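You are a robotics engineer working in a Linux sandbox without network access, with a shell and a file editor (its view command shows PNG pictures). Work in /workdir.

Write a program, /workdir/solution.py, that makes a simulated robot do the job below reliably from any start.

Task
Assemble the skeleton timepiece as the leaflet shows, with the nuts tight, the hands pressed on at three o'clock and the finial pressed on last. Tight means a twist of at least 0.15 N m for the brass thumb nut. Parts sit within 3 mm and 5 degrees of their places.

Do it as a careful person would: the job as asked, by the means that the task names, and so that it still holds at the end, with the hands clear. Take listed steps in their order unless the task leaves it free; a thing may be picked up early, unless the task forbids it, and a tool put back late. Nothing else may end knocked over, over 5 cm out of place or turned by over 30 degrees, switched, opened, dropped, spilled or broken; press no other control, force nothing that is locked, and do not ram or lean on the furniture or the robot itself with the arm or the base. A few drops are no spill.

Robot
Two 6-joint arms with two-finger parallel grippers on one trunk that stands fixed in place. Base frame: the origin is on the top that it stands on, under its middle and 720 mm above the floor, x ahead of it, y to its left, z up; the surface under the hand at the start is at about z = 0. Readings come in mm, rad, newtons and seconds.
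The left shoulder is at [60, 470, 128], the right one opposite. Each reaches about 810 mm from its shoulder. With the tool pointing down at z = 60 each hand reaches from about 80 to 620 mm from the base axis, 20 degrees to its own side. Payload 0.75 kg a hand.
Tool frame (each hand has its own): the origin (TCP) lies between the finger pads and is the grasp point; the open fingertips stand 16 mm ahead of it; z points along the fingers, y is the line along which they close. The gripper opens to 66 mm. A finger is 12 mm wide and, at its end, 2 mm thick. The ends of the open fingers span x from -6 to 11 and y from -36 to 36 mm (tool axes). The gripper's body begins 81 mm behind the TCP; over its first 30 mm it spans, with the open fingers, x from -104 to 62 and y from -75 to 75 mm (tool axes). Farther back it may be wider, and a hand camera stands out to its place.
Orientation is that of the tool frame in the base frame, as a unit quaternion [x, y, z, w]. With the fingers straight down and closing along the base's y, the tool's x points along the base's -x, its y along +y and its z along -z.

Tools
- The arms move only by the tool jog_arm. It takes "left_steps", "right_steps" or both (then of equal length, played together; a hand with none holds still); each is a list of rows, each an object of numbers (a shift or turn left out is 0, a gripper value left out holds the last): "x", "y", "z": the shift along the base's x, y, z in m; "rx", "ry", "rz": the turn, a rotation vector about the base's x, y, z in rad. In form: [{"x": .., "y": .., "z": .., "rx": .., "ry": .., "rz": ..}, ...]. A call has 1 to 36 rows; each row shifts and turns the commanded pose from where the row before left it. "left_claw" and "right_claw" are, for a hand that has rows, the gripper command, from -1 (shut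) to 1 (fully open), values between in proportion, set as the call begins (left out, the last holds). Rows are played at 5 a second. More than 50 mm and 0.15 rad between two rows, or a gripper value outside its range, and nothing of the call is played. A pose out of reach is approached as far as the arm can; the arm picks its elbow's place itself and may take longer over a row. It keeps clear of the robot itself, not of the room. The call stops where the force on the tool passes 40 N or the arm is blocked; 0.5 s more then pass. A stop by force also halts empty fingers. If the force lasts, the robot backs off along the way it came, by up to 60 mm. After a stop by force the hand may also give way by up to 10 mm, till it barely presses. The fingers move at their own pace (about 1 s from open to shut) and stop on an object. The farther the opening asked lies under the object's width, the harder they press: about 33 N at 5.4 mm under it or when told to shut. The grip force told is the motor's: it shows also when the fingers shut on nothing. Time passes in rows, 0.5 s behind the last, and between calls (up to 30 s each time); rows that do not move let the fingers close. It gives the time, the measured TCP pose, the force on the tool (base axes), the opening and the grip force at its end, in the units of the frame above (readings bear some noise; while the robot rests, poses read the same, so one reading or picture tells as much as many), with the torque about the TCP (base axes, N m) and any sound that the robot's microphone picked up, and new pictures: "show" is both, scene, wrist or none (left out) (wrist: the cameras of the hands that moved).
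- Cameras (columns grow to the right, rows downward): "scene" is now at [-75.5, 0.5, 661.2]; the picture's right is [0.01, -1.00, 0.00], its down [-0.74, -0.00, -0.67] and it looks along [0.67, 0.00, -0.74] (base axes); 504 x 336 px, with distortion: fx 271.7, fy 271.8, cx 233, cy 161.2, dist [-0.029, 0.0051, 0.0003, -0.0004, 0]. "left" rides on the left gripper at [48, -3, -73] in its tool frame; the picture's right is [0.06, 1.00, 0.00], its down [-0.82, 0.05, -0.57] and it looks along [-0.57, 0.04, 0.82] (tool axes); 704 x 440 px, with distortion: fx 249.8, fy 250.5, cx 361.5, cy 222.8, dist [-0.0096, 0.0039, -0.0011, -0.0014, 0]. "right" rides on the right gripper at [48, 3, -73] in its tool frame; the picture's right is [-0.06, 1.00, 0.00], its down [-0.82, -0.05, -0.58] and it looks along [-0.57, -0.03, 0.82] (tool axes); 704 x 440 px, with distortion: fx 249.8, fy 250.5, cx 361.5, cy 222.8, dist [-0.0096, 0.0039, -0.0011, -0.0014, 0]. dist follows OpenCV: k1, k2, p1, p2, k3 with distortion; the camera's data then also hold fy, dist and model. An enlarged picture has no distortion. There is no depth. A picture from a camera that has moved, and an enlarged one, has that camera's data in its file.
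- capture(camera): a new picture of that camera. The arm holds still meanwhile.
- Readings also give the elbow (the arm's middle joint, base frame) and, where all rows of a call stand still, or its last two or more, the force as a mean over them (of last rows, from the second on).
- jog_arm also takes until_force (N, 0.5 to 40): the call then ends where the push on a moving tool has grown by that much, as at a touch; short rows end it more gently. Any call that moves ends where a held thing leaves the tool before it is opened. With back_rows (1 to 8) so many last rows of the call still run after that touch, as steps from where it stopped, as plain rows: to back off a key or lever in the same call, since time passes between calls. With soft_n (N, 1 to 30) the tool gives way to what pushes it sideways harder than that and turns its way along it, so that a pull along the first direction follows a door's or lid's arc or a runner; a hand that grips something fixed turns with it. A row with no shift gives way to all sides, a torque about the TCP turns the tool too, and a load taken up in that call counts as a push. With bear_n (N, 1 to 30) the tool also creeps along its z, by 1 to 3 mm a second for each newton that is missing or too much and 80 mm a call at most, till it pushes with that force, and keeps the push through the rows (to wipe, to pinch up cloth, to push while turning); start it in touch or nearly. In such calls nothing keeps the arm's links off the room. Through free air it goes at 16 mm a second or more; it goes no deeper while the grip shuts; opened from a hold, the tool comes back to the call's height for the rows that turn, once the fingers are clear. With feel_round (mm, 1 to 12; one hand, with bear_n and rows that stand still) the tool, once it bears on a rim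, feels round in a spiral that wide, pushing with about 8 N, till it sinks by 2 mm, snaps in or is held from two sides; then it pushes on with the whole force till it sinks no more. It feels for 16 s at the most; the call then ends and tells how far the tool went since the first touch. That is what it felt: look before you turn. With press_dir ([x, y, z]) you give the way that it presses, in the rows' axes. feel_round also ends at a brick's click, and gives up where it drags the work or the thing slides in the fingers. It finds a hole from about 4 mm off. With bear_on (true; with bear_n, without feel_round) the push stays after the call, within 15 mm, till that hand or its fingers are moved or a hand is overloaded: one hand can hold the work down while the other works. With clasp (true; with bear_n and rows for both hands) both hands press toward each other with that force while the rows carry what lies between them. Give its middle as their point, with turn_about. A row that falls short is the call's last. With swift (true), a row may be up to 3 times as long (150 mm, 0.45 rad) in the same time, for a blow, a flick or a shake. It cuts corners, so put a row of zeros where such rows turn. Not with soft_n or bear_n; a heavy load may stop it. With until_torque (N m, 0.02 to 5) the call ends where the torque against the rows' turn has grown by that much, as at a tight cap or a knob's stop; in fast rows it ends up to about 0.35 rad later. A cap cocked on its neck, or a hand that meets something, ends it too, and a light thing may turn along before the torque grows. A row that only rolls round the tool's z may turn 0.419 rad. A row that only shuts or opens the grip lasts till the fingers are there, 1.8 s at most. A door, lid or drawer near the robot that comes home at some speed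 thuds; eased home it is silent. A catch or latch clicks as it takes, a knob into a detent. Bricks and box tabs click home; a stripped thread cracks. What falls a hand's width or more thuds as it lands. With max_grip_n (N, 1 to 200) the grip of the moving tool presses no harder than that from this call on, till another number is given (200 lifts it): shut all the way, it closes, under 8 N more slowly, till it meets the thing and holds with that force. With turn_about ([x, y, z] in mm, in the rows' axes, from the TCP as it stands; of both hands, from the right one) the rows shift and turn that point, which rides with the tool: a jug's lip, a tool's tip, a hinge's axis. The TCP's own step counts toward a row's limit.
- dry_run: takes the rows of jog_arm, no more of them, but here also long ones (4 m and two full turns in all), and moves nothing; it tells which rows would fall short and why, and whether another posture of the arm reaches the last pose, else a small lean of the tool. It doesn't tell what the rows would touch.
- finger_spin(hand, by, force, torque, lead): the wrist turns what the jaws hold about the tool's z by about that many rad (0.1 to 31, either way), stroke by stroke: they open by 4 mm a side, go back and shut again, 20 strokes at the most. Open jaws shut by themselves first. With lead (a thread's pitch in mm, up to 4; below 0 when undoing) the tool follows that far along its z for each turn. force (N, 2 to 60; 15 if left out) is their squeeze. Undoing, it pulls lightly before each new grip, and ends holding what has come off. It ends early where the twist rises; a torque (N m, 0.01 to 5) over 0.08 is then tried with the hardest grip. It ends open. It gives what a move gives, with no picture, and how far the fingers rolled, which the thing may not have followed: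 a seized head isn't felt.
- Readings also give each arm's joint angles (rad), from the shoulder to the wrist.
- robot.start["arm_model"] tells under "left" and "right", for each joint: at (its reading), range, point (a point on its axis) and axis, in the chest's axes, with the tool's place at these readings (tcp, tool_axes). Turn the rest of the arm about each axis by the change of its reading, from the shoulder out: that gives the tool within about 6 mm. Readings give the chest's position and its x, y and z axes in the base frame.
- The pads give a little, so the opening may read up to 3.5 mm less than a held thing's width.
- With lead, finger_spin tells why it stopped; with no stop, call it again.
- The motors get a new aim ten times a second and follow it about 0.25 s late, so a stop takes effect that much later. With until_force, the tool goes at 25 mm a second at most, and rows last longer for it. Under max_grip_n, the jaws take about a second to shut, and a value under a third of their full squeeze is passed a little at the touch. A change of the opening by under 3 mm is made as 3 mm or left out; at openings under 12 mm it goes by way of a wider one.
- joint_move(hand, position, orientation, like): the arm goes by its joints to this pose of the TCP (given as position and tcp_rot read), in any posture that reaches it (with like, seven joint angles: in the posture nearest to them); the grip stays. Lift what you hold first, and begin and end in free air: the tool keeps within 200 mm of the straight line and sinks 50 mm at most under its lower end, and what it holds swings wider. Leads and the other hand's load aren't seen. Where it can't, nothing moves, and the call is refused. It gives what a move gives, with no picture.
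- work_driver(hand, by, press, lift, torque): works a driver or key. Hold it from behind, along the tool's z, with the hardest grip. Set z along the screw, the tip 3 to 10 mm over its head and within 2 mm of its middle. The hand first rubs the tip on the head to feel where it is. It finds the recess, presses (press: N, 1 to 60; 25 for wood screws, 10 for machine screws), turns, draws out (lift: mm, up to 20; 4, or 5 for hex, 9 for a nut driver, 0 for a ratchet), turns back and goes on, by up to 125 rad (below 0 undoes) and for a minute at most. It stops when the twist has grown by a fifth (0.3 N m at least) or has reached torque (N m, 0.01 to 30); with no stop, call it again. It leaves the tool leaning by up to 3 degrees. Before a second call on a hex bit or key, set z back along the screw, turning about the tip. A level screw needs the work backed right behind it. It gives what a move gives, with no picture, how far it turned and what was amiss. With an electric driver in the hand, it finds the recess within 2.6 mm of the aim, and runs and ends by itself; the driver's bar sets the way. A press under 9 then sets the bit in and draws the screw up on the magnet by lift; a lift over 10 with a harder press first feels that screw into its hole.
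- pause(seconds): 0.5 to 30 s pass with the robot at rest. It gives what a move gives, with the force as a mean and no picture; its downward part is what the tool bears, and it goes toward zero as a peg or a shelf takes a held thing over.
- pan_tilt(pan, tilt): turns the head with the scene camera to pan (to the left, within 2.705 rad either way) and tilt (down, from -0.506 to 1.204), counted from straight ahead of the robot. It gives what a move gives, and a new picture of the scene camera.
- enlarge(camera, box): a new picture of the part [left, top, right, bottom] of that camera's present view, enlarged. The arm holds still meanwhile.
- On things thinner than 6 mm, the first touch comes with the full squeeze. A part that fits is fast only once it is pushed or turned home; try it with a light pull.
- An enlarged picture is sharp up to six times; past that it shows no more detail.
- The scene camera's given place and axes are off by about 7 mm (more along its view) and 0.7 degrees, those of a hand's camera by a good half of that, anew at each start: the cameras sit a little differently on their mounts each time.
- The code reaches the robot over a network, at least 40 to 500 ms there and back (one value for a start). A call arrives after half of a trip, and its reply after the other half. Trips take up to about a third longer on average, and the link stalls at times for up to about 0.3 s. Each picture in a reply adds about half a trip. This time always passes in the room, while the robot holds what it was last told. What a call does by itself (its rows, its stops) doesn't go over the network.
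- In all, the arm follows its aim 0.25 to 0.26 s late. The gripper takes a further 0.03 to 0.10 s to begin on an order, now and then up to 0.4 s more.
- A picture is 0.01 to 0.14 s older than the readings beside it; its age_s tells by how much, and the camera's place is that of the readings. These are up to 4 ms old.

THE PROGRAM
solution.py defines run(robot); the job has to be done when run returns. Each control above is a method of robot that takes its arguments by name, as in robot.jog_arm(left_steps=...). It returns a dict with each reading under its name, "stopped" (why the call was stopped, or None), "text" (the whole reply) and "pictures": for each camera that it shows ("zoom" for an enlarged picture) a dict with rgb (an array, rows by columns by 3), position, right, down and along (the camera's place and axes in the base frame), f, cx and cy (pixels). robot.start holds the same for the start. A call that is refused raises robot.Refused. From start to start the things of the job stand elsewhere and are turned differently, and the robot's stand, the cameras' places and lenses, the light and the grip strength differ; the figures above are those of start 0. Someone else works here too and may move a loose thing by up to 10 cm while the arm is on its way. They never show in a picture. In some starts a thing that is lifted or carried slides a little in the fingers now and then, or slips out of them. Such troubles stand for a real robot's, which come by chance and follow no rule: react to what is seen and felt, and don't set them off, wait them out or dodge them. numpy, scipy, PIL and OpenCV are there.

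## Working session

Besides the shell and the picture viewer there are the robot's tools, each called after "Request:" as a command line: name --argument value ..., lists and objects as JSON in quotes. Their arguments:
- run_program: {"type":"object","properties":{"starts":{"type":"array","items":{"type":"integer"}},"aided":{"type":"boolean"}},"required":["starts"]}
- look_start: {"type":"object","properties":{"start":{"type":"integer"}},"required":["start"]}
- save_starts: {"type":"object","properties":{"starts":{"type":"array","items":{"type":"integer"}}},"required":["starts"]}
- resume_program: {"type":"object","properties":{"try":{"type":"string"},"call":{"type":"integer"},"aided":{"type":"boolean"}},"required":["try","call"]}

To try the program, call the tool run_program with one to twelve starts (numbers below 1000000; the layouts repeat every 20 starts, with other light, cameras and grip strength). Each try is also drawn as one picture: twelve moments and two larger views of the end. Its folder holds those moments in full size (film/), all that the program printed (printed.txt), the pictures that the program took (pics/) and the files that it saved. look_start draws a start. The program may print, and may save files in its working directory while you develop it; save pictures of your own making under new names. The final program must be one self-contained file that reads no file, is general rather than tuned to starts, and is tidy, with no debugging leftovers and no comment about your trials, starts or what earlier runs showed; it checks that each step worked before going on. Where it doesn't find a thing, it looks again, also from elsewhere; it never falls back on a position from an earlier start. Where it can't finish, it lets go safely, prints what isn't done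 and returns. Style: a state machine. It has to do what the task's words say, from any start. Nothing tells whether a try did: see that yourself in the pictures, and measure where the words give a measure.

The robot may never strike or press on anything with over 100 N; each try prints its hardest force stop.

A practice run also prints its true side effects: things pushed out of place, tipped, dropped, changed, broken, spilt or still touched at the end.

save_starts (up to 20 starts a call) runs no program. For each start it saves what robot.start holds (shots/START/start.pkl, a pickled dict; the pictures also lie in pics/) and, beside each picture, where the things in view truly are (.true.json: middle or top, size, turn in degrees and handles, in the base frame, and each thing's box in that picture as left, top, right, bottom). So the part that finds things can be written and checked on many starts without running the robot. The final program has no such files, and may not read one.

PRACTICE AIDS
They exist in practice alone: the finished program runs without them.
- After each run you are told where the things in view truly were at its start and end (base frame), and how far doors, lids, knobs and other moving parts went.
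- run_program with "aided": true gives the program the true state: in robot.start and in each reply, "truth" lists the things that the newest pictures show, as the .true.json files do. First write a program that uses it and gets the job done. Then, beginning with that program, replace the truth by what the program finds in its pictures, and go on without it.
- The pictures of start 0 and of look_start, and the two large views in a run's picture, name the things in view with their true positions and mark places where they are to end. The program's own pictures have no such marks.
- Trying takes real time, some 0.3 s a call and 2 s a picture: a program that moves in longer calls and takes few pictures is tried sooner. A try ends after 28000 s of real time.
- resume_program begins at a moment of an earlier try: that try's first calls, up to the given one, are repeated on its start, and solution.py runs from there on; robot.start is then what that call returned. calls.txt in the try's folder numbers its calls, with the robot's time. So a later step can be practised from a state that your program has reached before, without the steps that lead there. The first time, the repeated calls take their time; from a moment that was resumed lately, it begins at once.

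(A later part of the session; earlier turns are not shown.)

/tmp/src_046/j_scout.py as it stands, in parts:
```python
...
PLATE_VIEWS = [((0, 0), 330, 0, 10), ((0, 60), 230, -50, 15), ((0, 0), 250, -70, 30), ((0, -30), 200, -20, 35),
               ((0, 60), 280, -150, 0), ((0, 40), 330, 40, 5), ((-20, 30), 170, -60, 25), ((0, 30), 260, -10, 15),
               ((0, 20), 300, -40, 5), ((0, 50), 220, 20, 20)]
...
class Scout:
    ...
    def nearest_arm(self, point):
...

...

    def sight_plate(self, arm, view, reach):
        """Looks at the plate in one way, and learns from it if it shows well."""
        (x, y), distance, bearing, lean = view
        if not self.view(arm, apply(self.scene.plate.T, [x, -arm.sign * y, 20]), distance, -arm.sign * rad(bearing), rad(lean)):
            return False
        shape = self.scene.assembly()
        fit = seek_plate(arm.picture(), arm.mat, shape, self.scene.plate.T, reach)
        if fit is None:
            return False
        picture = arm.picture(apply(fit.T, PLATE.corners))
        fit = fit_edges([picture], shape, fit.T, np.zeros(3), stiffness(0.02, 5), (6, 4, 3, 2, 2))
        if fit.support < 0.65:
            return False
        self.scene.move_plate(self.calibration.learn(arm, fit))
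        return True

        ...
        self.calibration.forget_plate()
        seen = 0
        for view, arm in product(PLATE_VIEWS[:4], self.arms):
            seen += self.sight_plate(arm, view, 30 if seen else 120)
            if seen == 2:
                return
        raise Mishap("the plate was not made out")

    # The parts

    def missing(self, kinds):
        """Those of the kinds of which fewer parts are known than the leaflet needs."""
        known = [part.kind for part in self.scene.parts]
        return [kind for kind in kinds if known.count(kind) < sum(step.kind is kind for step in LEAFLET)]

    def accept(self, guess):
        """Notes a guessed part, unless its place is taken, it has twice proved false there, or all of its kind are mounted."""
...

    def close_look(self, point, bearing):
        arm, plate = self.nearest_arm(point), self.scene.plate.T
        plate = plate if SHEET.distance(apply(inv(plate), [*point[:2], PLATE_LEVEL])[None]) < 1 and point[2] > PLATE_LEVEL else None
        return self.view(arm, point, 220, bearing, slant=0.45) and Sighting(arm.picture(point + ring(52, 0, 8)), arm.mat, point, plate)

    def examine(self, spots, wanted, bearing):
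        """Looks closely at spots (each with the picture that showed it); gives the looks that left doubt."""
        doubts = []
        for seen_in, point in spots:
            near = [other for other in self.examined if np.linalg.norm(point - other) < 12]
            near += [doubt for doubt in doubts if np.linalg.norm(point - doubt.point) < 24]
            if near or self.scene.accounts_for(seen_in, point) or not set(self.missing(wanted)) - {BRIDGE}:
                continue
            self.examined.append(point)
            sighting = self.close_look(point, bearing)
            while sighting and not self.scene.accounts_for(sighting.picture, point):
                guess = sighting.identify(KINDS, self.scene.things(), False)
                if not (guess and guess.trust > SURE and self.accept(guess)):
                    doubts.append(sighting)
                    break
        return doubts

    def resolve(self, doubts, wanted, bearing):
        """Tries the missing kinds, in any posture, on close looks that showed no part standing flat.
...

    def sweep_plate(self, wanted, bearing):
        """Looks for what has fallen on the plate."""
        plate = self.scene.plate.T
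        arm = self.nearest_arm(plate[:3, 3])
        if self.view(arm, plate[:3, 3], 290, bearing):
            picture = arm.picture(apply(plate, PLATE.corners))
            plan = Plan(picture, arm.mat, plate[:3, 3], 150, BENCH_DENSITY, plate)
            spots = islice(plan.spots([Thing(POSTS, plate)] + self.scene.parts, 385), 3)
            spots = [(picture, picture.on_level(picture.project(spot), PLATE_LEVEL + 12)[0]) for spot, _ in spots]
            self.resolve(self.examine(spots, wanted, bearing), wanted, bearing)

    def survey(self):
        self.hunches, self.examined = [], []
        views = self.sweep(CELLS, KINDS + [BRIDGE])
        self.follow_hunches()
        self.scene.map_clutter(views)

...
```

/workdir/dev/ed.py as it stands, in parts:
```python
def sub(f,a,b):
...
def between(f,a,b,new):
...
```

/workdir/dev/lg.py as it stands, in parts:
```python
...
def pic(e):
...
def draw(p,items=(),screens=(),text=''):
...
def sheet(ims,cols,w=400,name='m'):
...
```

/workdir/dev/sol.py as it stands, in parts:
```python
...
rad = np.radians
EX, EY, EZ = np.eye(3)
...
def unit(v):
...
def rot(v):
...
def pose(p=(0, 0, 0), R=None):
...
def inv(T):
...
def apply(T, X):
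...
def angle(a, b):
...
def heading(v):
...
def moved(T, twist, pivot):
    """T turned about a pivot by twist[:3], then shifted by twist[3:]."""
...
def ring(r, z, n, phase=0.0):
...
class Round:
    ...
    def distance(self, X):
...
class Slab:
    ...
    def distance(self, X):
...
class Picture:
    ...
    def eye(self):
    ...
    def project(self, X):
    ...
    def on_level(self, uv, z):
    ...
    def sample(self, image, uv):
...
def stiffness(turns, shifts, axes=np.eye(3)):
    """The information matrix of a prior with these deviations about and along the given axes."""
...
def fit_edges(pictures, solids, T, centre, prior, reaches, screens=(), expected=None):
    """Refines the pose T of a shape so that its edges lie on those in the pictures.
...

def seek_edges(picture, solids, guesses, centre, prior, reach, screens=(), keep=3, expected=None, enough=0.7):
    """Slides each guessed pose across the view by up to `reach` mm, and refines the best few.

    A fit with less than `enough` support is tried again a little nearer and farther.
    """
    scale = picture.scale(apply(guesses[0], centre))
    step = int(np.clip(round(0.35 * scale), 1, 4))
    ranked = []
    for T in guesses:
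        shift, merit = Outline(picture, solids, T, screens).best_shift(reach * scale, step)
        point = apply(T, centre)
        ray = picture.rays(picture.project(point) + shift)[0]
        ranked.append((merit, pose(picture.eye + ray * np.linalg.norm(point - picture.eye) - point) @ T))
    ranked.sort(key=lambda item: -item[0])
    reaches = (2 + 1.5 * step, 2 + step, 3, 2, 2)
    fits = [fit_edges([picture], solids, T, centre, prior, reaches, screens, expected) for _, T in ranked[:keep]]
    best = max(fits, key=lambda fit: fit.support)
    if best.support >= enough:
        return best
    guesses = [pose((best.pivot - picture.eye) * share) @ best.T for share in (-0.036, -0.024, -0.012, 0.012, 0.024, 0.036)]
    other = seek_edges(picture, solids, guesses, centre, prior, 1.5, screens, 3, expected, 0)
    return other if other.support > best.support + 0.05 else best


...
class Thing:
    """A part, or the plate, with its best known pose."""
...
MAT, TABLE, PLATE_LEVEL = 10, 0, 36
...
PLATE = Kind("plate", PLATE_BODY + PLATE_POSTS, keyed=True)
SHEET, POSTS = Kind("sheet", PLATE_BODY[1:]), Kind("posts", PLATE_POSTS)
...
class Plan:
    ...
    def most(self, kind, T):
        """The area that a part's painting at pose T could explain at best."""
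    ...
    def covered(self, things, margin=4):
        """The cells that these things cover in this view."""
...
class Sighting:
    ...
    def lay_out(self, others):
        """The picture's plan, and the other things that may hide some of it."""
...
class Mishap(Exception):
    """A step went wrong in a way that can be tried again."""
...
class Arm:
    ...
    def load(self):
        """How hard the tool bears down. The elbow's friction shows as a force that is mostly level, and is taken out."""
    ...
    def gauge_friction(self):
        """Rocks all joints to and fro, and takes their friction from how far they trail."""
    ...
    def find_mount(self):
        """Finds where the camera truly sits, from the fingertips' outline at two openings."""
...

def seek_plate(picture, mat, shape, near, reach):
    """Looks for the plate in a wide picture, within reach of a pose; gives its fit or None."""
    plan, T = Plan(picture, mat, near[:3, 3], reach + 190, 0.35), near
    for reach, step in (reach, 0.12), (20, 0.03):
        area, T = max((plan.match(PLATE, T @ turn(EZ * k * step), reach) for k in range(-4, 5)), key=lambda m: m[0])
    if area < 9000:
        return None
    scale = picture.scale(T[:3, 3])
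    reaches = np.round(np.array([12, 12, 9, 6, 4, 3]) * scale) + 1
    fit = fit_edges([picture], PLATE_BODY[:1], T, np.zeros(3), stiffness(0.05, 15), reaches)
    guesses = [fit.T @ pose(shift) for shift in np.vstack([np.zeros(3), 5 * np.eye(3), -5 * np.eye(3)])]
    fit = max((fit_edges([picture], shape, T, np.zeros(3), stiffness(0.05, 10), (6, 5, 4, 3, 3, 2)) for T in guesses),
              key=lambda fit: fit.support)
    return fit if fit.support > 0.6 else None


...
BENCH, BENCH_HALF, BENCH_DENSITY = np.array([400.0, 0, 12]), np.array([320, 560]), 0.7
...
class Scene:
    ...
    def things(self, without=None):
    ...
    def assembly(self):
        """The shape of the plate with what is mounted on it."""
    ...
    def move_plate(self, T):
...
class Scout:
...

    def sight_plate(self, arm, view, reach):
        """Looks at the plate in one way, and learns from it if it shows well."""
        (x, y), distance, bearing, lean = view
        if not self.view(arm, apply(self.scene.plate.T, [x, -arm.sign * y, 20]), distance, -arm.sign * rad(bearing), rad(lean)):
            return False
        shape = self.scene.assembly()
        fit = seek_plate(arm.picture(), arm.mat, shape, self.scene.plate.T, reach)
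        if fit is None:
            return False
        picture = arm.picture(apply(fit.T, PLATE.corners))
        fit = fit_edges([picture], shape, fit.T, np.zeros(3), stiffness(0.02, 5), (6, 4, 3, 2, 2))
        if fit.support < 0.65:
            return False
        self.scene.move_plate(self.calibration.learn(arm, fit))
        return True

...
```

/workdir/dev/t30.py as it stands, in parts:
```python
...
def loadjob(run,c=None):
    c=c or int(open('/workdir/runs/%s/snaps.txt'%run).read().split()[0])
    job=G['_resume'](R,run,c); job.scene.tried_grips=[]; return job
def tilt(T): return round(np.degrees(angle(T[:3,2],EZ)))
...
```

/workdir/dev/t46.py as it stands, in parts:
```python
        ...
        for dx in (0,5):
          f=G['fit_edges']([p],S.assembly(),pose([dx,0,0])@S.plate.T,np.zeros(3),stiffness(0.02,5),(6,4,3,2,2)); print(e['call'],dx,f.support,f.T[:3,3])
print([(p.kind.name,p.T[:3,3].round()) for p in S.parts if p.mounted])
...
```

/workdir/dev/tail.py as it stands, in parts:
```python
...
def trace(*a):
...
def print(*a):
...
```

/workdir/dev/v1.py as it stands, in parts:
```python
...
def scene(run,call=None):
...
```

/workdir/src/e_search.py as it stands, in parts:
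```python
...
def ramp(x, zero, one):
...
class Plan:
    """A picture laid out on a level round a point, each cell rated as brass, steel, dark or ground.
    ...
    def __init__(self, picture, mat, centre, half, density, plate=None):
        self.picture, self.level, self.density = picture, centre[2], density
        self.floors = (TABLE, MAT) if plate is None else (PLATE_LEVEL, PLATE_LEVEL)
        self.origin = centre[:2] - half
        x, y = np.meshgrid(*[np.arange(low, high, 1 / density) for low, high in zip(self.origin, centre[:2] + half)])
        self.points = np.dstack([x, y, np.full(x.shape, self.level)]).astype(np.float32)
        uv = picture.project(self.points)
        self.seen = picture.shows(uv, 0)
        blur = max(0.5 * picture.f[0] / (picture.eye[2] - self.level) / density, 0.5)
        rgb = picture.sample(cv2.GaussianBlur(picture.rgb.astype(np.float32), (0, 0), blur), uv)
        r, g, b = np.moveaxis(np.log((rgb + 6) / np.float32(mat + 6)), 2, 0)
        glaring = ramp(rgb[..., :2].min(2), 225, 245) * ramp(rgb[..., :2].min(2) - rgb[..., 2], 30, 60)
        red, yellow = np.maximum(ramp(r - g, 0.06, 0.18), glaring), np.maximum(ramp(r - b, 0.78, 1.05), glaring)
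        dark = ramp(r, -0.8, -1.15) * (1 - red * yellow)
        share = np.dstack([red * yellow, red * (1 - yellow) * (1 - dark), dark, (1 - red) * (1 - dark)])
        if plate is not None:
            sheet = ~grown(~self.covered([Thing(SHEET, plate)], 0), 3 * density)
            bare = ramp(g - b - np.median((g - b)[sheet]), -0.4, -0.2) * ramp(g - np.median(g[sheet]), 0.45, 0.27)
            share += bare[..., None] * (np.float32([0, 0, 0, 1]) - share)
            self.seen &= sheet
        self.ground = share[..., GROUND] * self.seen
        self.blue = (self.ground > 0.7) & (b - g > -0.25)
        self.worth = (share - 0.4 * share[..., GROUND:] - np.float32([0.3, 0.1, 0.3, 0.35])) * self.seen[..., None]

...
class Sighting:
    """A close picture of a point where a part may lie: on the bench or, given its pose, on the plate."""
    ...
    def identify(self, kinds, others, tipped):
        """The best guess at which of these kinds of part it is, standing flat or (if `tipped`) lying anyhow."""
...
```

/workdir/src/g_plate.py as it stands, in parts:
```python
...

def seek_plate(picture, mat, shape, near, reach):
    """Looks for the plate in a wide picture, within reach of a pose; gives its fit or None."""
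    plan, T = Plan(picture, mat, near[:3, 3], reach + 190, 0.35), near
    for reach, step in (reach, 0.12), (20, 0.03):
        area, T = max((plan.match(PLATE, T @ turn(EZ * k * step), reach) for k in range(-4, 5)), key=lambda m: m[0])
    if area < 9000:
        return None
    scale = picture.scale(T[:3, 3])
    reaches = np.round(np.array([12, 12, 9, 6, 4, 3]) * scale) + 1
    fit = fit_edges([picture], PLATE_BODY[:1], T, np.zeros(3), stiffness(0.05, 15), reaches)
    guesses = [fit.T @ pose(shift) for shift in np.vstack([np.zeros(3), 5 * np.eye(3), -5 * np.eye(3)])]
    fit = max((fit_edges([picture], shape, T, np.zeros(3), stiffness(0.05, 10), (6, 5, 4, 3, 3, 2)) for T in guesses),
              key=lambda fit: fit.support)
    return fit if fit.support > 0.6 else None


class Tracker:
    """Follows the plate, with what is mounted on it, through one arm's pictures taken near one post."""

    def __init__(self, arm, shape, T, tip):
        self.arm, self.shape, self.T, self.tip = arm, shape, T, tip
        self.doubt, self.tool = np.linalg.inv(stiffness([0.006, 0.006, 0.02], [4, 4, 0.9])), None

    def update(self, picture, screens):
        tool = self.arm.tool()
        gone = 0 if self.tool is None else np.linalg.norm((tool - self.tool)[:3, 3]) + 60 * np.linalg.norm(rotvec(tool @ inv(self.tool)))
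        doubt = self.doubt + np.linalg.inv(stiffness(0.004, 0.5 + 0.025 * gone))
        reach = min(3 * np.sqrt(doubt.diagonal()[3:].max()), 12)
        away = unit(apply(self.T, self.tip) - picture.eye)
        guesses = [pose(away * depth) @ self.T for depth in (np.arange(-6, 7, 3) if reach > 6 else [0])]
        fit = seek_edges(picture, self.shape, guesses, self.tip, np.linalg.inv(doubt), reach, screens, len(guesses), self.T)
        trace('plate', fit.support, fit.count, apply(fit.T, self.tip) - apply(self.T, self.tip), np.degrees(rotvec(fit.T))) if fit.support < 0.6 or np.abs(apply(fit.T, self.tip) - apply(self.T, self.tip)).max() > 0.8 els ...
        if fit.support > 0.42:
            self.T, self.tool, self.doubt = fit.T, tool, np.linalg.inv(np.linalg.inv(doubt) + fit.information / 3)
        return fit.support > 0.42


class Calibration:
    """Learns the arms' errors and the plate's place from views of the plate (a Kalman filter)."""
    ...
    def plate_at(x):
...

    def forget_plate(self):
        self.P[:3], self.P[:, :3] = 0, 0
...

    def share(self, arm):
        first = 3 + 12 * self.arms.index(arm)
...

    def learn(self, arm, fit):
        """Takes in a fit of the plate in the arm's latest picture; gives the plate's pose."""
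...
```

```bash
cd /workdir/dev; cat > t47.py <<'EOF'
from t30 import *
def level(T,eye):
    m=T[:3,3]; m=eye+(m-eye)*(36-eye[2])/(m[2]-eye[2]); return pose(m,rot(EZ*heading(T[:3,0])))
for run in sorted(glob.glob('/workdir/runs/04[3456]_start*')):
  run=os.path.basename(run); L=load(run); snaps=[l.split() for l in open('/workdir/runs/%s/snaps.txt'%run)]
  first=int(snaps[0][0]); E=[e for e in L if e['tag']=='sight_plate' and e['call']>first]
  for c in sorted({max(int(s[0]) for s in snaps if int(s[0])<e['call']) for e in E})[:2]:
    try: job=loadjob(run,c); nxt=min(int(s[0]) for s in snaps if int(s[0])>c); after=loadjob(run,nxt).scene.plate.T[:3,3]
    except Exception as x: print(run,c,x); continue
    S=job.scene; shape=S.assembly(); P=S.plate.T; out=[]
    for e in E:
      if c<e['call']<=nxt:
        p=pic(e)
        if e['wide']: f=G['seek_plate'](p,e['mat'],shape,P,120)
        elif f:
            o=G['fit_edges']([p],shape,f.T,np.zeros(3),stiffness(0.02,5),(6,4,3,2,2))
            T=level(f.T,p.eye); away=unit(T[:3,3]-p.eye)
            n=G['seek_edges'](p,shape,[pose(away*d)@T for d in (-6,-3,0,3,6)],np.zeros(3),stiffness([0.006,0.006,0.02],[4,4,0.9]),6,(),5,T)
            out.append('%s old %.2f %s new %.2f %s lev %s'%(e['side'][0],o.support,(o.T[:3,3]-P[:3,3]).round(1),n.support,(n.T[:3,3]-P[:3,3]).round(1),(level(n.T,p.eye)[:2,3]-P[:2,3]).round(1)))
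    print(run,c,'step',job.done,'P',P[:2,3].round(1),'learnt',(after-P[:3,3])[:2].round(1),'|',' | '.join(out[:2]).replace('  ',' '),flush=True)
EOF
time python t47.py
```

```text
043_start24 556 step 10 P [415.6 -51.6] learnt [-1.1  0. ] | l old 0.67 [ 0.7 -0.4 -0.2] new 0.76 [ 0.9 -0.5 -0.1] lev [ 0.9 -0.5] | r old 0.82 [ 1. -0.2 -0.6] new 0.83 [ 1.1 -0.2 -0.6] lev [ 0.7 -0.2]
043_start24 617 step 10 P [414.5 -51.5] learnt [-4.8  6.4] | r old 0.74 [-3.8 7.2 -0.6] new 0.73 [-3.7 7.2 -0.9] lev [-4.2 7.2] | l old 0.60 [-4.1 7.7 2.2] new 0.67 [-4.1 7.4 0. ] lev [-4.1 7.4]
043_start30 442 step 8 P [421.3   2.8] learnt [ 0.3 -0. ] | l old 0.81 [ 0.8 -0.4 0.1] new 0.81 [ 0.8 -0.4 0.1] lev [ 0.8 -0.4] | r old 0.80 [ 0.6 0.3 -0.9] new 0.81 [ 0.8 0.3 -0.9] lev [0.3 0.2]
043_start30 923 step 13 P [421.6   2.8] learnt [-7.3 -2. ] | l old 0.69 [ 0.9 -0.1 0. ] new 0.77 [ 0.2 -0.1 -0. ] lev [ 0.2 -0.1] | r old 0.67 [0.1 0.3 1.7] new 0.78 [ 0.8 0.3 -0.4] lev [0.5 0.3]
043_start32 707 step 11 P [419.1  48.3] learnt [-2.   0.6] | l old 0.74 [ 0.  0.4 -1.3] new 0.75 [-0.1 0.4 -1.1] lev [-0.7 0.4] | r old 0.76 [ 1.1 -0.1 0.6] new 0.78 [ 1. -0.1 -0.2] lev [ 0.8 -0.1]
043_start32 1275 step 15 P [417.2  48.9] learnt [-0.3  0.6] | l old 0.77 [ 1. -0.5 -1. ] new 0.82 [ 1. -0.5 -0.9] lev [ 0.5 -0.5] | r old 0.83 [ 2.2 -0.6 0.1] new 0.83 [ 2.2 -0.6 0. ] lev [ 2.2 -0.6]
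043_start37 1161 step 15 P [422.6   4.4] learnt [-29.7 -11.3] | l old 0.68 [-25.2 -12.8 -0.6] new 0.77 [-25.2 -12.9 -0.4] lev [-25.4 -12.9] | r old 0.84 [-24.9 -12.5 -0.1] new 0.85 [-24.6 -12.5 -0.2] lev [-24.7 -12.5]
044_start35 468 step 8 P [418.2  48.3] learnt [-2.7  0.3] | l old 0.70 [ 1.  0.3 -0.4] new 0.76 [0. 0.4 0.1] lev [0. 0.4] | r old 0.74 [-0.2 1.2 -0.5] new 0.78 [-0.3 1.1 -1.4] lev [-1.3 0.8]
044_start35 481 step 9 P [415.5  48.6] learnt [ 2.3 -1.2] | l old 0.56 [ 2.3 -0.6 1.4] new 0.79 [ 2.1 0. -0.3] lev [1.9 0. ] | r old 0.82 [ 1.7 -0.9 -2.6] new 0.83 [ 1.5 -1. -2.5] lev [-0.3 -1.5]
044_start44 260 step 3 P [415.1 -49.9] learnt [ 0.4 -0.7] | l old 0.75 [ 0.4 -0.6 0.9] new 0.74 [ 0.4 -0.6 0.8] lev [ 1. -0.8] | r old 0.80 [-0.3 -0.1 -0.3] new 0.81 [-0.2 -0.1 -0.4] lev [-0.4 -0.1]
045_start55 469 step 8 P [418.5  48.5] learnt [-1.   0.4] | l old 0.73 [ 1.  0.3 -0.5] new 0.74 [ 0.3 0.3 -0. ] lev [0.3 0.3] | r old 0.71 [ 0.6 0.8 -0.8] new 0.75 [ 0.5 0.8 -1.3] lev [-0.3 0.6]
045_start59 678 step 12 P [418.1  -2.8] learnt [-3.  -2.5] | l old 0.65 [-0.3 -0.9 3.4] new 0.80 [ 0.3 -0.4 -0.4] lev [ 0.1 -0.3] | r old 0.73 [ 1.6 -0.1 1.1] new 0.84 [ 0.9 -0.1 0.1] lev [ 1. -0.1]
045_start72 463 step 9 P [419.6  48.3] learnt [-3.1 -1.1] | l old 0.80 [ 0.1 0.3 -0.8] new 0.81 [ 0.  0.3 -0.8] lev [-0.4 0.3] | r old 0.79 [1.2 0.3 2.4] new 0.81 [0.9 0.3 1.7] lev [2. 0.6]
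045_start73 903 step 12 P [419.6   2.1] learnt [-5. -1.] | l old 0.64 [ 0.7 -0.1 2.3] new 0.75 [ 0.4 -0.  0.2] lev [ 0.6 -0. ] | r old 0.68 [0.3 0.4 0.3] new 0.77 [-0.1 0.5 -0.1] lev [-0.2 0.5]
045_start73 1265 step 16 P [414.6   1.1] learnt [-0.6  5.4] | l old 0.70 [4.6 0.7 3. ] new 0.80 [ 4.9 1.1 -0.1] lev [4.9 1.1] | r old 0.81 [ 4.2 1.5 -0.5] new 0.84 [ 4.6 1.6 -0.6] lev [4.2 1.5]
046_start108 579 step 10 P [419.3   0.9] learnt [0.9 0.4] | l old 0.73 [ 0.7 -0.3 1.8] new 0.80 [ 1. -0.1 1.1] lev [ 1.7 -0.1] | r old 0.80 [-0.2 -0.3 0.8] new 0.82 [ 0.7 -0.2 0.2] lev [ 0.8 -0.2]
046_start108 1230 step 14 P [420.2   1.3] learnt [-5.6 -3.7] | l old 0.81 [ 0.2 -0.2 0.6] new 0.83 [ 0.2 -0.2 0.6] lev [ 0.5 -0.2] | r old 0.73 [-1.1 -0.3 3.2] new 0.85 [-0.3 -0.5 -0.3] lev [-0.5 -0.5]
046_start112 489 step 9 P [417.8  49.6] learnt [-2.  -1.4] | l old 0.77 [ 0.8 0.1 -0.5] new 0.82 [ 0.3 0.1 -0.1] lev [0.3 0.1] | r old 0.77 [1.4 0.3 2.5] new 0.79 [1. 0.3 1.6] lev [2. 0.6]
046_start118 850 step 13 P [371.9   2. ] learnt [-9. -1.] | l old 0.65 [-0.4 -1.1 4. ] new 0.87 [ 0.2 -0.4 -0.3] lev [ 0.1 -0.3] | r old 0.67 [-0.7 0.9 3.7] new 0.81 [-0.1 0.3 -0.4] lev [-0.3 0.2]
046_start118 867 step 13 P [362.9   0.9] learnt [-1.4 -0.1] | l old 0.70 [ 6. -0.1 3.7] new 0.84 [ 6.6 0.5 -0.8] lev [6.2 0.6] | r old 0.67 [5.7 1.4 2.9] new 0.81 [ 6.2 0.8 -1.1] lev [5.7 0.6]
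real	1m25.936s
user	1m24.318s
sys	0m1.197s
```

```bash
cd /workdir/dev; cat > /tmp/e3.py <<'EOF'
from ed import *
sub('g_plate.py', '''
def seek_plate(picture''', '''
LEVEL = stiffness([0.006, 0.006, 0.02], [4, 4, 0.9])


def seek_plate(picture''')
sub('g_plate.py', '''class Tracker:''', '''def fit_level(picture, shape, rough):
    """Fits the plate in a close picture from a calibrated arm, which knows how high and how level it lies."""
    T = pose(picture.on_level(picture.project(rough[:3, 3]), PLATE_LEVEL)[0], rot(EZ * heading(rough[:3, 0])))
    guesses = [pose(unit(T[:3, 3] - picture.eye) * depth) @ T for depth in np.arange(-6, 7, 3)]
    return seek_edges(picture, shape, guesses, np.zeros(3), LEVEL, 6, (), len(guesses), T)


class Tracker:''')
sub('g_plate.py', "np.linalg.inv(stiffness([0.006, 0.006, 0.02], [4, 4, 0.9])), None", "np.linalg.inv(LEVEL), None")
between('g_plate.py', "    def forget_plate(self):", "    def share(self, arm):", "")
between('j_scout.py', "    def sight_plate(self, arm, view, reach):", "    # The parts", '''    def sight_plate(self, arm, view, reach, calibrated):
        """Looks at the plate in one way; gives its fit if it shows well."""
        (x, y), distance, bearing, lean = view
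        if not self.view(arm, apply(self.scene.plate.T, [x, -arm.sign * y, 20]), distance, -arm.sign * rad(bearing), rad(lean)):
            return None
        shape = self.scene.assembly()
        fit = seek_plate(arm.picture(), arm.mat, shape, self.scene.plate.T, reach)
        if fit is None:
            return None
        picture = arm.picture(apply(fit.T, PLATE.corners))
        if calibrated:
            fit = fit_level(picture, shape, fit.T)
        else:
            fit = fit_edges([picture], shape, fit.T, np.zeros(3), stiffness(0.02, 5), (6, 4, 3, 2, 2))
        trace('sight_plate', fit.support, fit.T[:3, 3] - self.scene.plate.T[:3, 3]) if calibrated else 0  #dev
        return fit if fit.support > 0.65 else None

    def calibrate(self, arm):
        arm.find_mount()
        good = 0
        for view in PLATE_VIEWS:
            if fit := self.sight_plate(arm, view, 40 if good else 150, False):
                self.scene.move_plate(self.calibration.learn(arm, fit))
                good += 1
            if good == 6:
                break
        if good < 3:
            raise Mishap("the plate was not made out")
        arm.gauge_friction()

    def locate_plate(self):
        """Finds the plate anew, in case it was moved."""
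        seen = 0
        for view, arm in product(PLATE_VIEWS[:4], self.arms):
            if fit := self.sight_plate(arm, view, 30 if seen else 120, True):
                self.scene.move_plate(Calibration.plate_at([*fit.T[:2, 3], heading(fit.T[:3, 0])]))
                seen += 1
            if seen == 2:
                return
        raise Mishap("the plate was not made out")

''')
EOF
PYTHONPATH=.:$PYTHONPATH python /tmp/e3.py; python build.py; python build.py dev; cat > t45.py <<'EOF'
from t30 import *
ims=[]
def show(run,snap,calls,shift=(0,0,0)):
  L=load(run); job=loadjob(run,snap); S=job.scene; S.move_plate(pose(shift)@S.plate.T); plate=S.plate.T
  for e in L:
    if e['call'] in calls:
        p=pic(e); plan=G['Plan'](p,e['mat'],plate[:3,3],140,1.25,plate)
        rgb=p.sample(cv2.GaussianBlur(p.rgb.astype(np.float32),(0,0),1),p.project(plan.points))
        r,g,b=np.moveaxis(np.log(rgb+6),2,0); free=plan.seen&~plan.covered([G['Thing'](G['POSTS'],plate)]+S.parts,2)
        print(e['call'],np.percentile((g-b)[free],[25,50,75]),np.percentile((g-b)[plan.seen],[25,50,75]),np.percentile(g[free],[25,50,75]),np.percentile(g[plan.seen],[25,50,75]))
        f=lambda a:cv2.rotate(np.clip(a,0,255).astype(np.uint8)[:,90:260],cv2.ROTATE_90_COUNTERCLOCKWISE)
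        ims.append(np.vstack([f(rgb[...,::-1]),cv2.applyColorMap(f((g-b-np.median((g-b)[free]))*250+128),cv2.COLORMAP_JET)*f(free*1.)[...,None],cv2.applyColorMap(f((b-np.median(b[free]))*125+128),cv2.COLORMAP_JET)*f(free*1.)[...,None]]))
show('046_start118',875,(875,877,888,1038),(6.5,0.5,0))
L=load('044_start44'); print([(e['call'],e['tag']) for e in L if 225<e['call']<300][:30])
show('044_start44',260,(263,264,267,268))
sheet(ims,4,420)
EOF
python t45.py
```

```text
875 [1.1  1.12 1.15] [0.75 1.08 1.13] [4.38 4.45 4.64] [4.42 4.65 5.04]
877 [1.08 1.12 1.16] [0.7  0.99 1.12] [4.28 4.36 4.41] [4.34 4.44 5.11]
888 [1.07 1.11 1.14] [0.73 1.03 1.12] [4.49 4.56 4.67] [4.51 4.7  5.12]
1038 [1.05 1.08 1.12] [0.7  1.03 1.09] [4.51 4.6  4.98] [4.57 4.9  5.27]
[(227, 'sight'), (229, 'sight'), (231, 'sight'), (233, 'sight'), (237, 'see_seated'), (241, 'find_part'), (243, 'find_part'), (254, 'look_at_held'), (263, 'sight_plate'), (264, 'sight_plate'), (267, 'sight_plate'), (268, 'sight_plate'), (270, 'sweep'), (272, 'sweep'), (274, 'sweep'), (276, 'sweep'), (279, 'sweep'), (281, 'sweep'), (283, 'close_look'), (285, 'sweep'), (288, 'sweep'), (290, 'sweep'), (292, 'sweep'), (295, 'sweep'), (297, 'sweep'), (299, 'sweep')]
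263 [0.97 1.02 1.05] [0.66 0.99 1.04] [4.45 4.49 4.51] [4.46 4.5  4.65]
264 [1.   1.03 1.06] [0.72 1.02 1.05] [4.42 4.46 4.49] [4.42 4.47 4.6 ]
267 [1.03 1.07 1.1 ] [0.73 1.04 1.09] [4.27 4.33 4.38] [4.28 4.35 4.52]
268 [1.04 1.08 1.12] [0.83 1.06 1.11] [4.24 4.28 4.34] [4.24 4.3  4.47]
```

View /workdir/view/m.png

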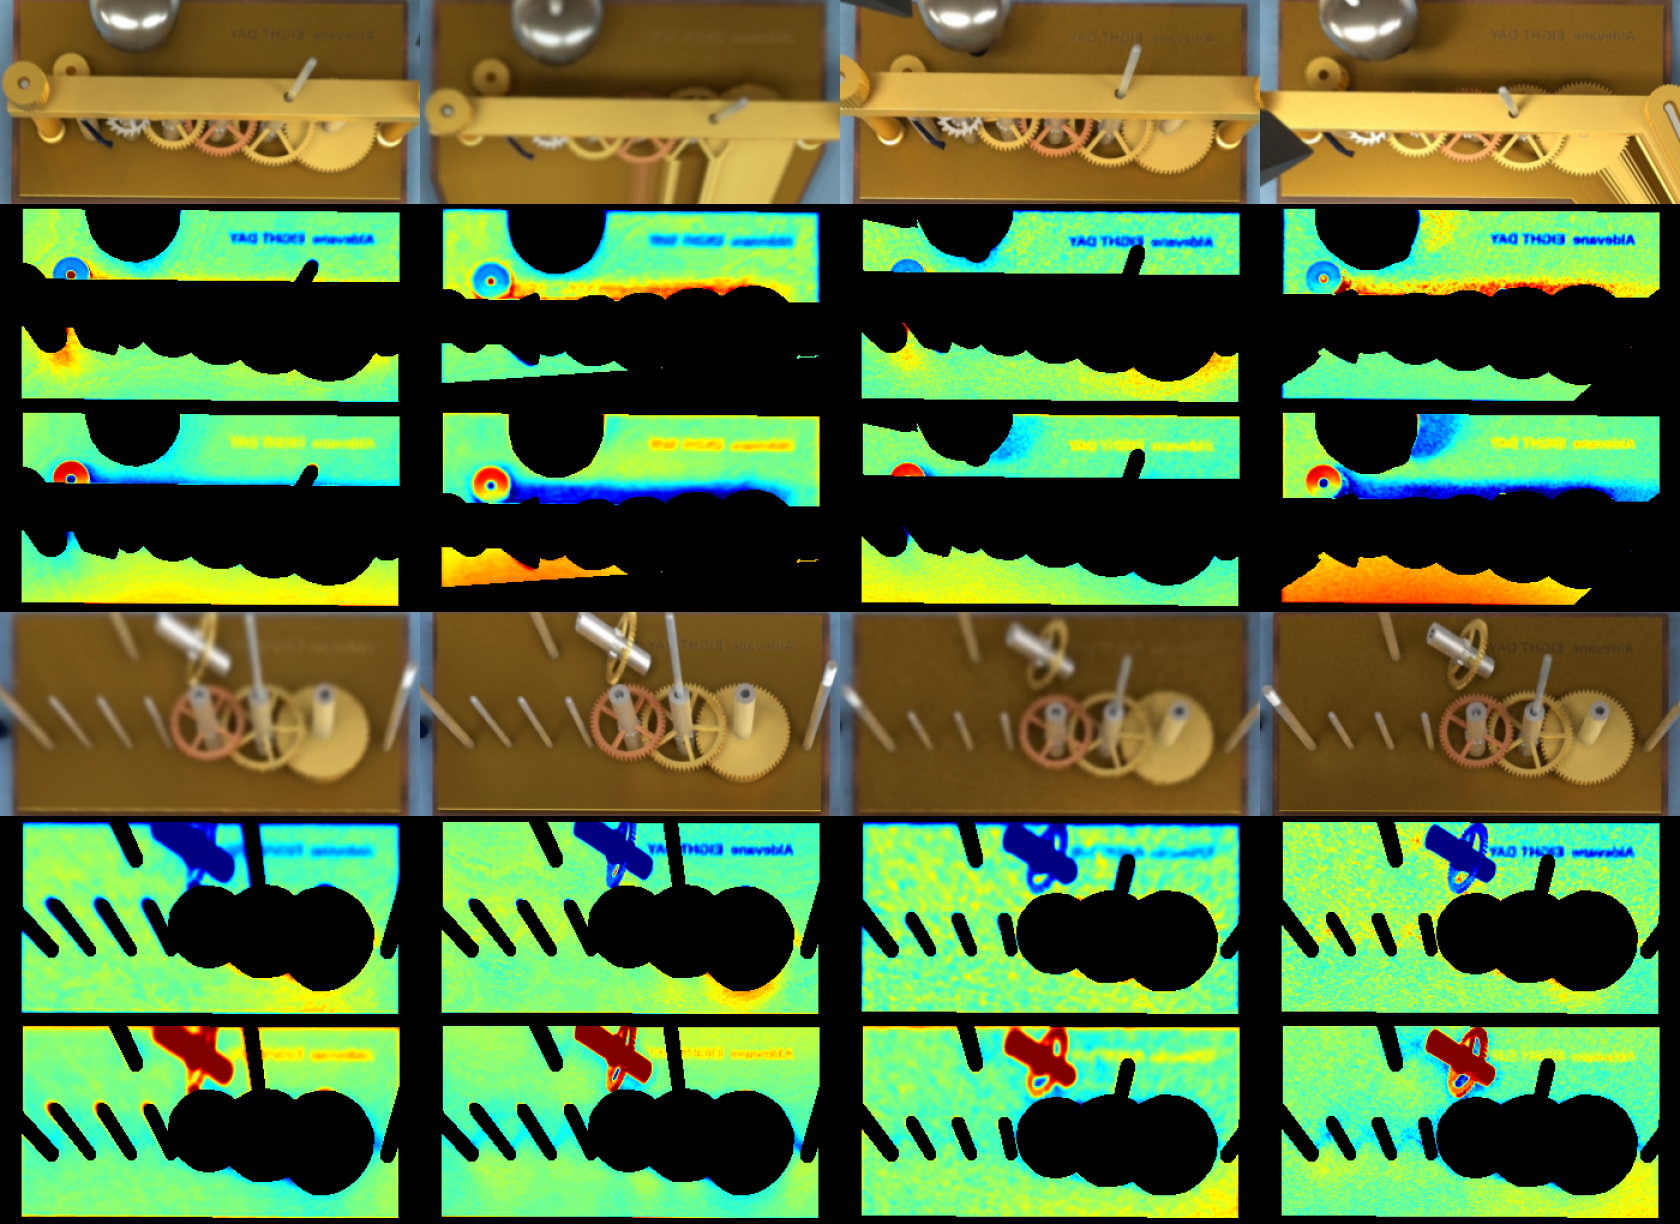

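```bash
cd /workdir/dev; cat > /tmp/e4.py <<'EOF'
from ed import *
sub('e_search.py', "bare = ramp(g - b - np.median((g - b)[sheet]), -0.4, -0.2) * ramp(g - np.median(g[sheet]), 0.45, 0.27)", "bare = ramp(g - b - np.percentile((g - b)[sheet], 75), -0.24, -0.14)")
between('j_scout.py', "    def sweep_plate(self, wanted, bearing):", "    def survey(self):", '''    def sweep_plate(self, wanted, bearing):
        """Looks for what has fallen on the plate: from both ends and steeply, so as to see past the bridge."""
        plate = self.scene.plate.T
        for arm in self.arms:
            point = apply(plate, [15, -arm.sign * 65, 0])
            if self.missing(wanted) and self.view(arm, point, 260, arm.bearing(point) + bearing / 2):
                picture = arm.picture(apply(plate, SHEET.corners))
                plan = Plan(picture, arm.mat, plate[:3, 3], 150, BENCH_DENSITY, plate)
                spots = islice(plan.spots([Thing(POSTS, plate)] + self.scene.parts, 385), 2)
                spots = [(picture, picture.on_level(picture.project(spot), PLATE_LEVEL + 12)[0]) for spot, _ in spots]
                self.resolve(self.examine(spots, wanted, bearing), wanted, bearing)

''')
between('j_scout.py', "    def close_look(self, point, bearing):", "    def examine(self", '''    def close_look(self, point, bearing):
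        """A sighting of a point, or None. On the plate it is taken more steeply, and along the bridge."""
        arm, plate, slant = self.nearest_arm(point), None, 0.45
        if point[2] > PLATE_LEVEL and SHEET.distance(apply(inv(self.scene.plate.T), [*point[:2], PLATE_LEVEL])[None]) < 1:
            plate, slant, bearing = self.scene.plate.T, 0.17, arm.bearing(point) + bearing / 3
        if not self.view(arm, point, 220, bearing, slant=slant):
            return None
        return Sighting(arm.picture(point + ring(52, 0, 8)), arm.mat, point, plate)

''')
EOF
PYTHONPATH=.:$PYTHONPATH python /tmp/e4.py; python build.py; python build.py dev; cat > t44.py <<'EOF'
from t30 import *
ims=[]
def go(run,snap,calls,shift,kind):
  L=load(run); job=loadjob(run,snap); S=job.scene; S.move_plate(pose(shift)@S.plate.T); plate=S.plate.T
  for e in L:
    if e['call'] in calls:
        p=pic(e); plan=G['Plan'](p,e['mat'],plate[:3,3],150,BENCH_DENSITY,plate)
        sp=list(islice(plan.spots([G['Thing'](G['POSTS'],plate)]+S.parts,385),4)); items=[]
        print(e['call'],[(s.round().tolist()[:2],round(f,2)) for s,f in sp])
        for s,f in sp[:2]:
            pt=p.on_level(p.project(s),48)[0]; si=G['Sighting'](p,e['mat'],pt,plate)
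            for g in si.identify(G['KINDS'],S.things(),False),si.identify([G[kind]],S.things(),True):
                if g: print('    ',g.kind.name,round(g.trust,2),g.T[:3,3].round(),tilt(g.T)); items.append((g.kind.solids,g.T))
        ims.append(draw(p,items[:2],text=str(e['call'])))
  sc=job.scout; sc.travel=lambda arm,T,o=None:print('   view',arm.side,(T@arm.mount)[:3,3].round(),'lean',round(np.degrees(angle(T[:3,2],-EZ))))
  for arm in sc.arms:
    for b in (0,0.8,-0.8):
      pt=apply(plate,[15,-arm.sign*65,0]); print(pt.round(),b,end=''); sc.view(arm,pt,260,arm.bearing(pt)+b/2) or print('none')
    pt=apply(plate,[10,-arm.sign*20,12]); print(pt.round(),end=''); sc.view(arm,pt,220,arm.bearing(pt),slant=0.17) or print('none')
go('046_start118',875,(875,877,1038,1270),(6.5,0.5,0),'NUT')
go('044_start44',260,(264,268),(0,0,0),'FOURTH')
sheet(ims,3,520)
EOF
python t44.py
```

```text
875 [([395.0, -92.0], 0.73), ([412.0, 53.0], 0.58), ([412.0, 98.0], 0.52), ([412.0, 26.0], 0.49)]
     brass thumb nut 0.61 [381. -89.  36.] 0
     brass thumb nut 0.63 [372. -86.  50.] 105
877 [([391.0, -92.0], 0.71), ([411.0, 56.0], 0.51), ([411.0, 98.0], 0.5), ([411.0, 23.0], 0.48)]
     finial 0.21 [384. -86.  36.] 0
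     brass thumb nut 0.38 [391. -92.  51.] 110
1038 [([392.0, -99.0], 0.73), ([412.0, 56.0], 0.51), ([411.0, 98.0], 0.47), ([412.0, 26.0], 0.44)]
1270 [([392.0, -99.0], 0.74), ([412.0, 50.0], 0.5), ([412.0, 96.0], 0.44), ([412.0, 26.0], 0.41)]
[382.  66.  36.] 0   view left [339. 121. 287.] lean 6
[382.  66.  36.] 0.8   view left [321. 100. 287.] lean 6
[382.  66.  36.] -0.8   view left [364. 133. 287.] lean 6
[378.  21.  48.]   view left [344.  69. 260.] lean 6
[384. -64.  36.] 0   view right [ 340. -118.  287.] lean 6
[384. -64.  36.] 0.8   view right [ 365. -130.  287.] lean 6
[384. -64.  36.] -0.8   view right [323. -97. 287.] lean 6
[378. -19.  48.]   view right [344. -67. 260.] lean 6
264 [([449.0, -44.0], 0.92), ([468.0, -70.0], 0.88), ([459.0, 46.0], 0.56), ([461.0, 23.0], 0.45)]
     fourth wheel 0.69 [445. -72.  70.] 128
     fourth wheel 0.69 [445. -72.  70.] 128
268 [([449.0, -47.0], 0.97), ([468.0, -70.0], 0.84), ([472.0, -46.0], 0.65), ([458.0, 47.0], 0.57)]
     finial 0.41 [464. -45.  36.] 0
     fourth wheel 0.79 [446. -72.  68.] 127
     fourth wheel 0.8 [446. -72.  68.] 127
[430.  15.  36.] 0   view left [372.  86. 280.] lean 11
[430.  15.  36.] 0.8   view left [331.  68. 271.] lean 16
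[430.  15.  36.] -0.8   view left [399. 123. 271.] lean 16
[425. -30.  48.]   view left [369.  47. 247.] lean 16
[ 430. -115.   36.] 0   view right [ 380. -163.  287.] lean 6
[ 430. -115.   36.] 0.8   view right [ 403. -179.  287.] lean 6
[ 430. -115.   36.] -0.8   view right [ 366. -140.  287.] lean 6
[425. -70.  48.]   view right [ 386. -113.  260.] lean 6
```

View /workdir/view/m.png

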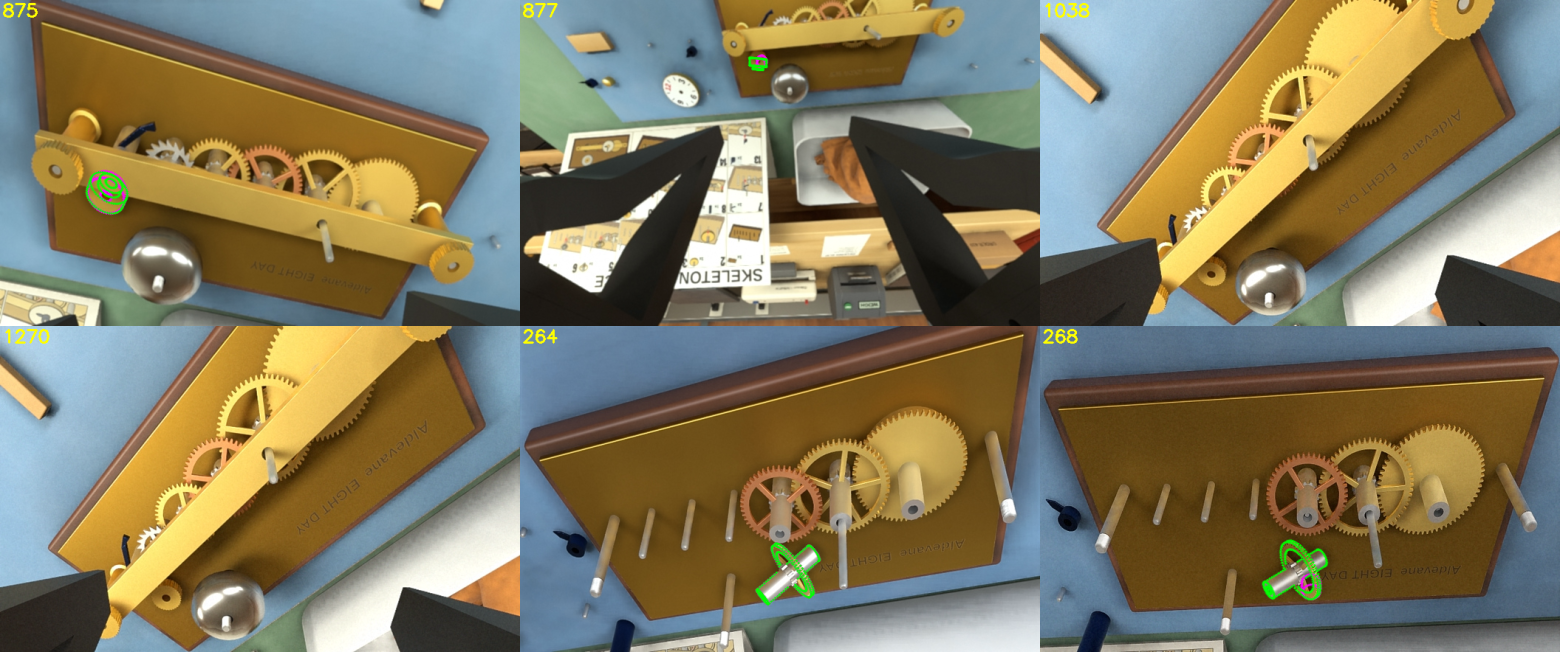

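```bash
cd /workdir/dev; cat > t48.py <<'EOF'
from t30 import *
run='046_start118'; L=load(run); job=loadjob(run,875); S=job.scene; S.move_plate(pose((6.5,.5,0))@S.plate.T); plate=S.plate.T; ims=[]
for e in L:
    if e['call'] in (875,1038):
        p=pic(e); pt=np.array([381,-89,48.]); si=G['Sighting'](p,e['mat'],pt,plate); plan,scr=si.lay_out(S.things())
        N=G['NUT']
        for area,T in G['best_matches'](plan,N,pt,[0],20,1): print(area,plan.most(N,T),T[:3,3],G['Guess'](plan,N,T,scr,0).trust)
        ims+=[np.clip((plan.worth[...,:3]+.3)*255,0,255).astype(np.uint8),cv2.cvtColor((plan.ground*255).astype(np.uint8),cv2.COLOR_GRAY2BGR),p.sample(p.rgb,p.project(plan.points))[...,::-1]]
sheet(ims,6,280)
EOF
python t48.py
```

```text
192.05890625 441.6000001068116 [382.2 -89.2  36. ] 0.6276604159465938
58.340126953125 466.5600001068116 [362.54 -92.49  36.  ] 0.0
```

View /workdir/view/m.png

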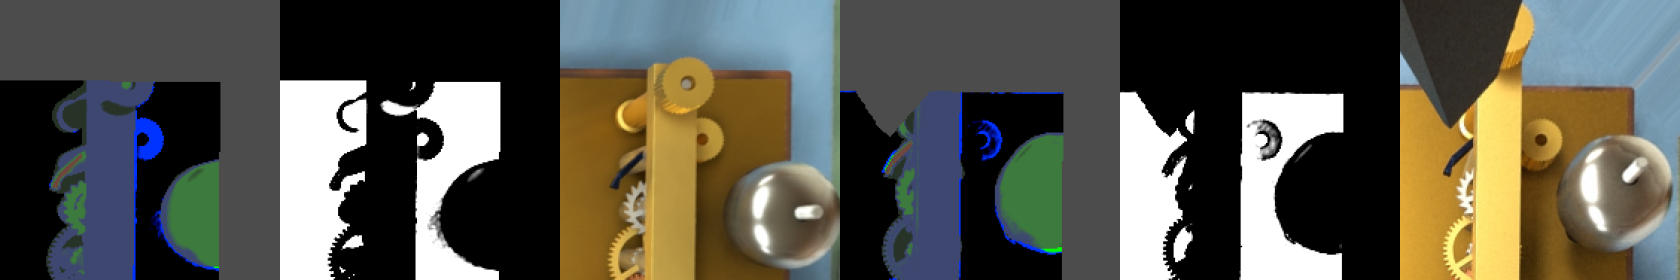

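```bash
cd /workdir/dev; sed -i 's/75), -0.24, -0.14)/75), -0.17, -0.08)/' ../src/e_search.py; python build.py; python build.py dev; python t48.py; python t44.py | grep -v view; grep -n "def follow_hunches" -A6 ../src/j_scout.py
```

```text
204.87890625 441.6000001068116 [382.2 -89.2  36. ] 0.6729236963450488
55.1296044921875 472.30720010375984 [362.54 -95.76  36.  ] 0.0
875 [([395.0, -93.0], 0.76), ([412.0, 53.0], 0.67), ([412.0, 26.0], 0.64), ([412.0, 98.0], 0.62)]
     brass thumb nut 0.64 [381. -89.  36.] 0
     brass thumb nut 0.64 [372. -86.  51.] 107
877 [([389.0, -94.0], 0.78), ([411.0, 51.0], 0.65), ([411.0, 24.0], 0.63), ([411.0, 100.0], 0.61)]
     brass thumb nut 0.67 [381. -90.  36.] 0
     brass thumb nut 0.67 [381. -90.  36.] 0
     brass thumb nut 0.23 [397.  44.  45.] 68
1038 [([391.0, -100.0], 0.8), ([412.0, 56.0], 0.62), ([412.0, 26.0], 0.59), ([411.0, 98.0], 0.57)]
     finial 0.44 [387. -92.  36.] 0
     brass thumb nut 0.41 [381. -87.  43.] 55
1270 [([391.0, -100.0], 0.8), ([412.0, 53.0], 0.62), ([412.0, 24.0], 0.56), ([412.0, 97.0], 0.53)]
     finial 0.4 [387. -92.  36.] 0
     brass thumb nut 0.46 [390. -92.  52.] 120
264 [([449.0, -44.0], 0.93), ([469.0, -70.0], 0.84), ([459.0, 47.0], 0.64), ([459.0, 23.0], 0.57)]
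     fourth wheel 0.69 [445. -72.  70.] 128
     fourth wheel 0.69 [445. -72.  70.] 128
268 [([448.0, -46.0], 0.95), ([469.0, -71.0], 0.78), ([471.0, -48.0], 0.65), ([432.0, -63.0], 0.32)]
     finial 0.45 [464. -45.  36.] 0
     fourth wheel 0.8 [446. -73.  67.] 127
     fourth wheel 0.8 [446. -72.  68.] 127
162:    def follow_hunches(self):
163-        """Makes do with doubtful sightings of parts that are still missing."""
164-        for guess in sorted(self.hunches, key=lambda guess: -guess.trust):
165-            if guess.trust > 0.48 and self.missing([guess.kind]):
166-                self.accept(guess)
167-
168-    def sweep(self, points, wanted, bearing=0.0, only_new=False):
```

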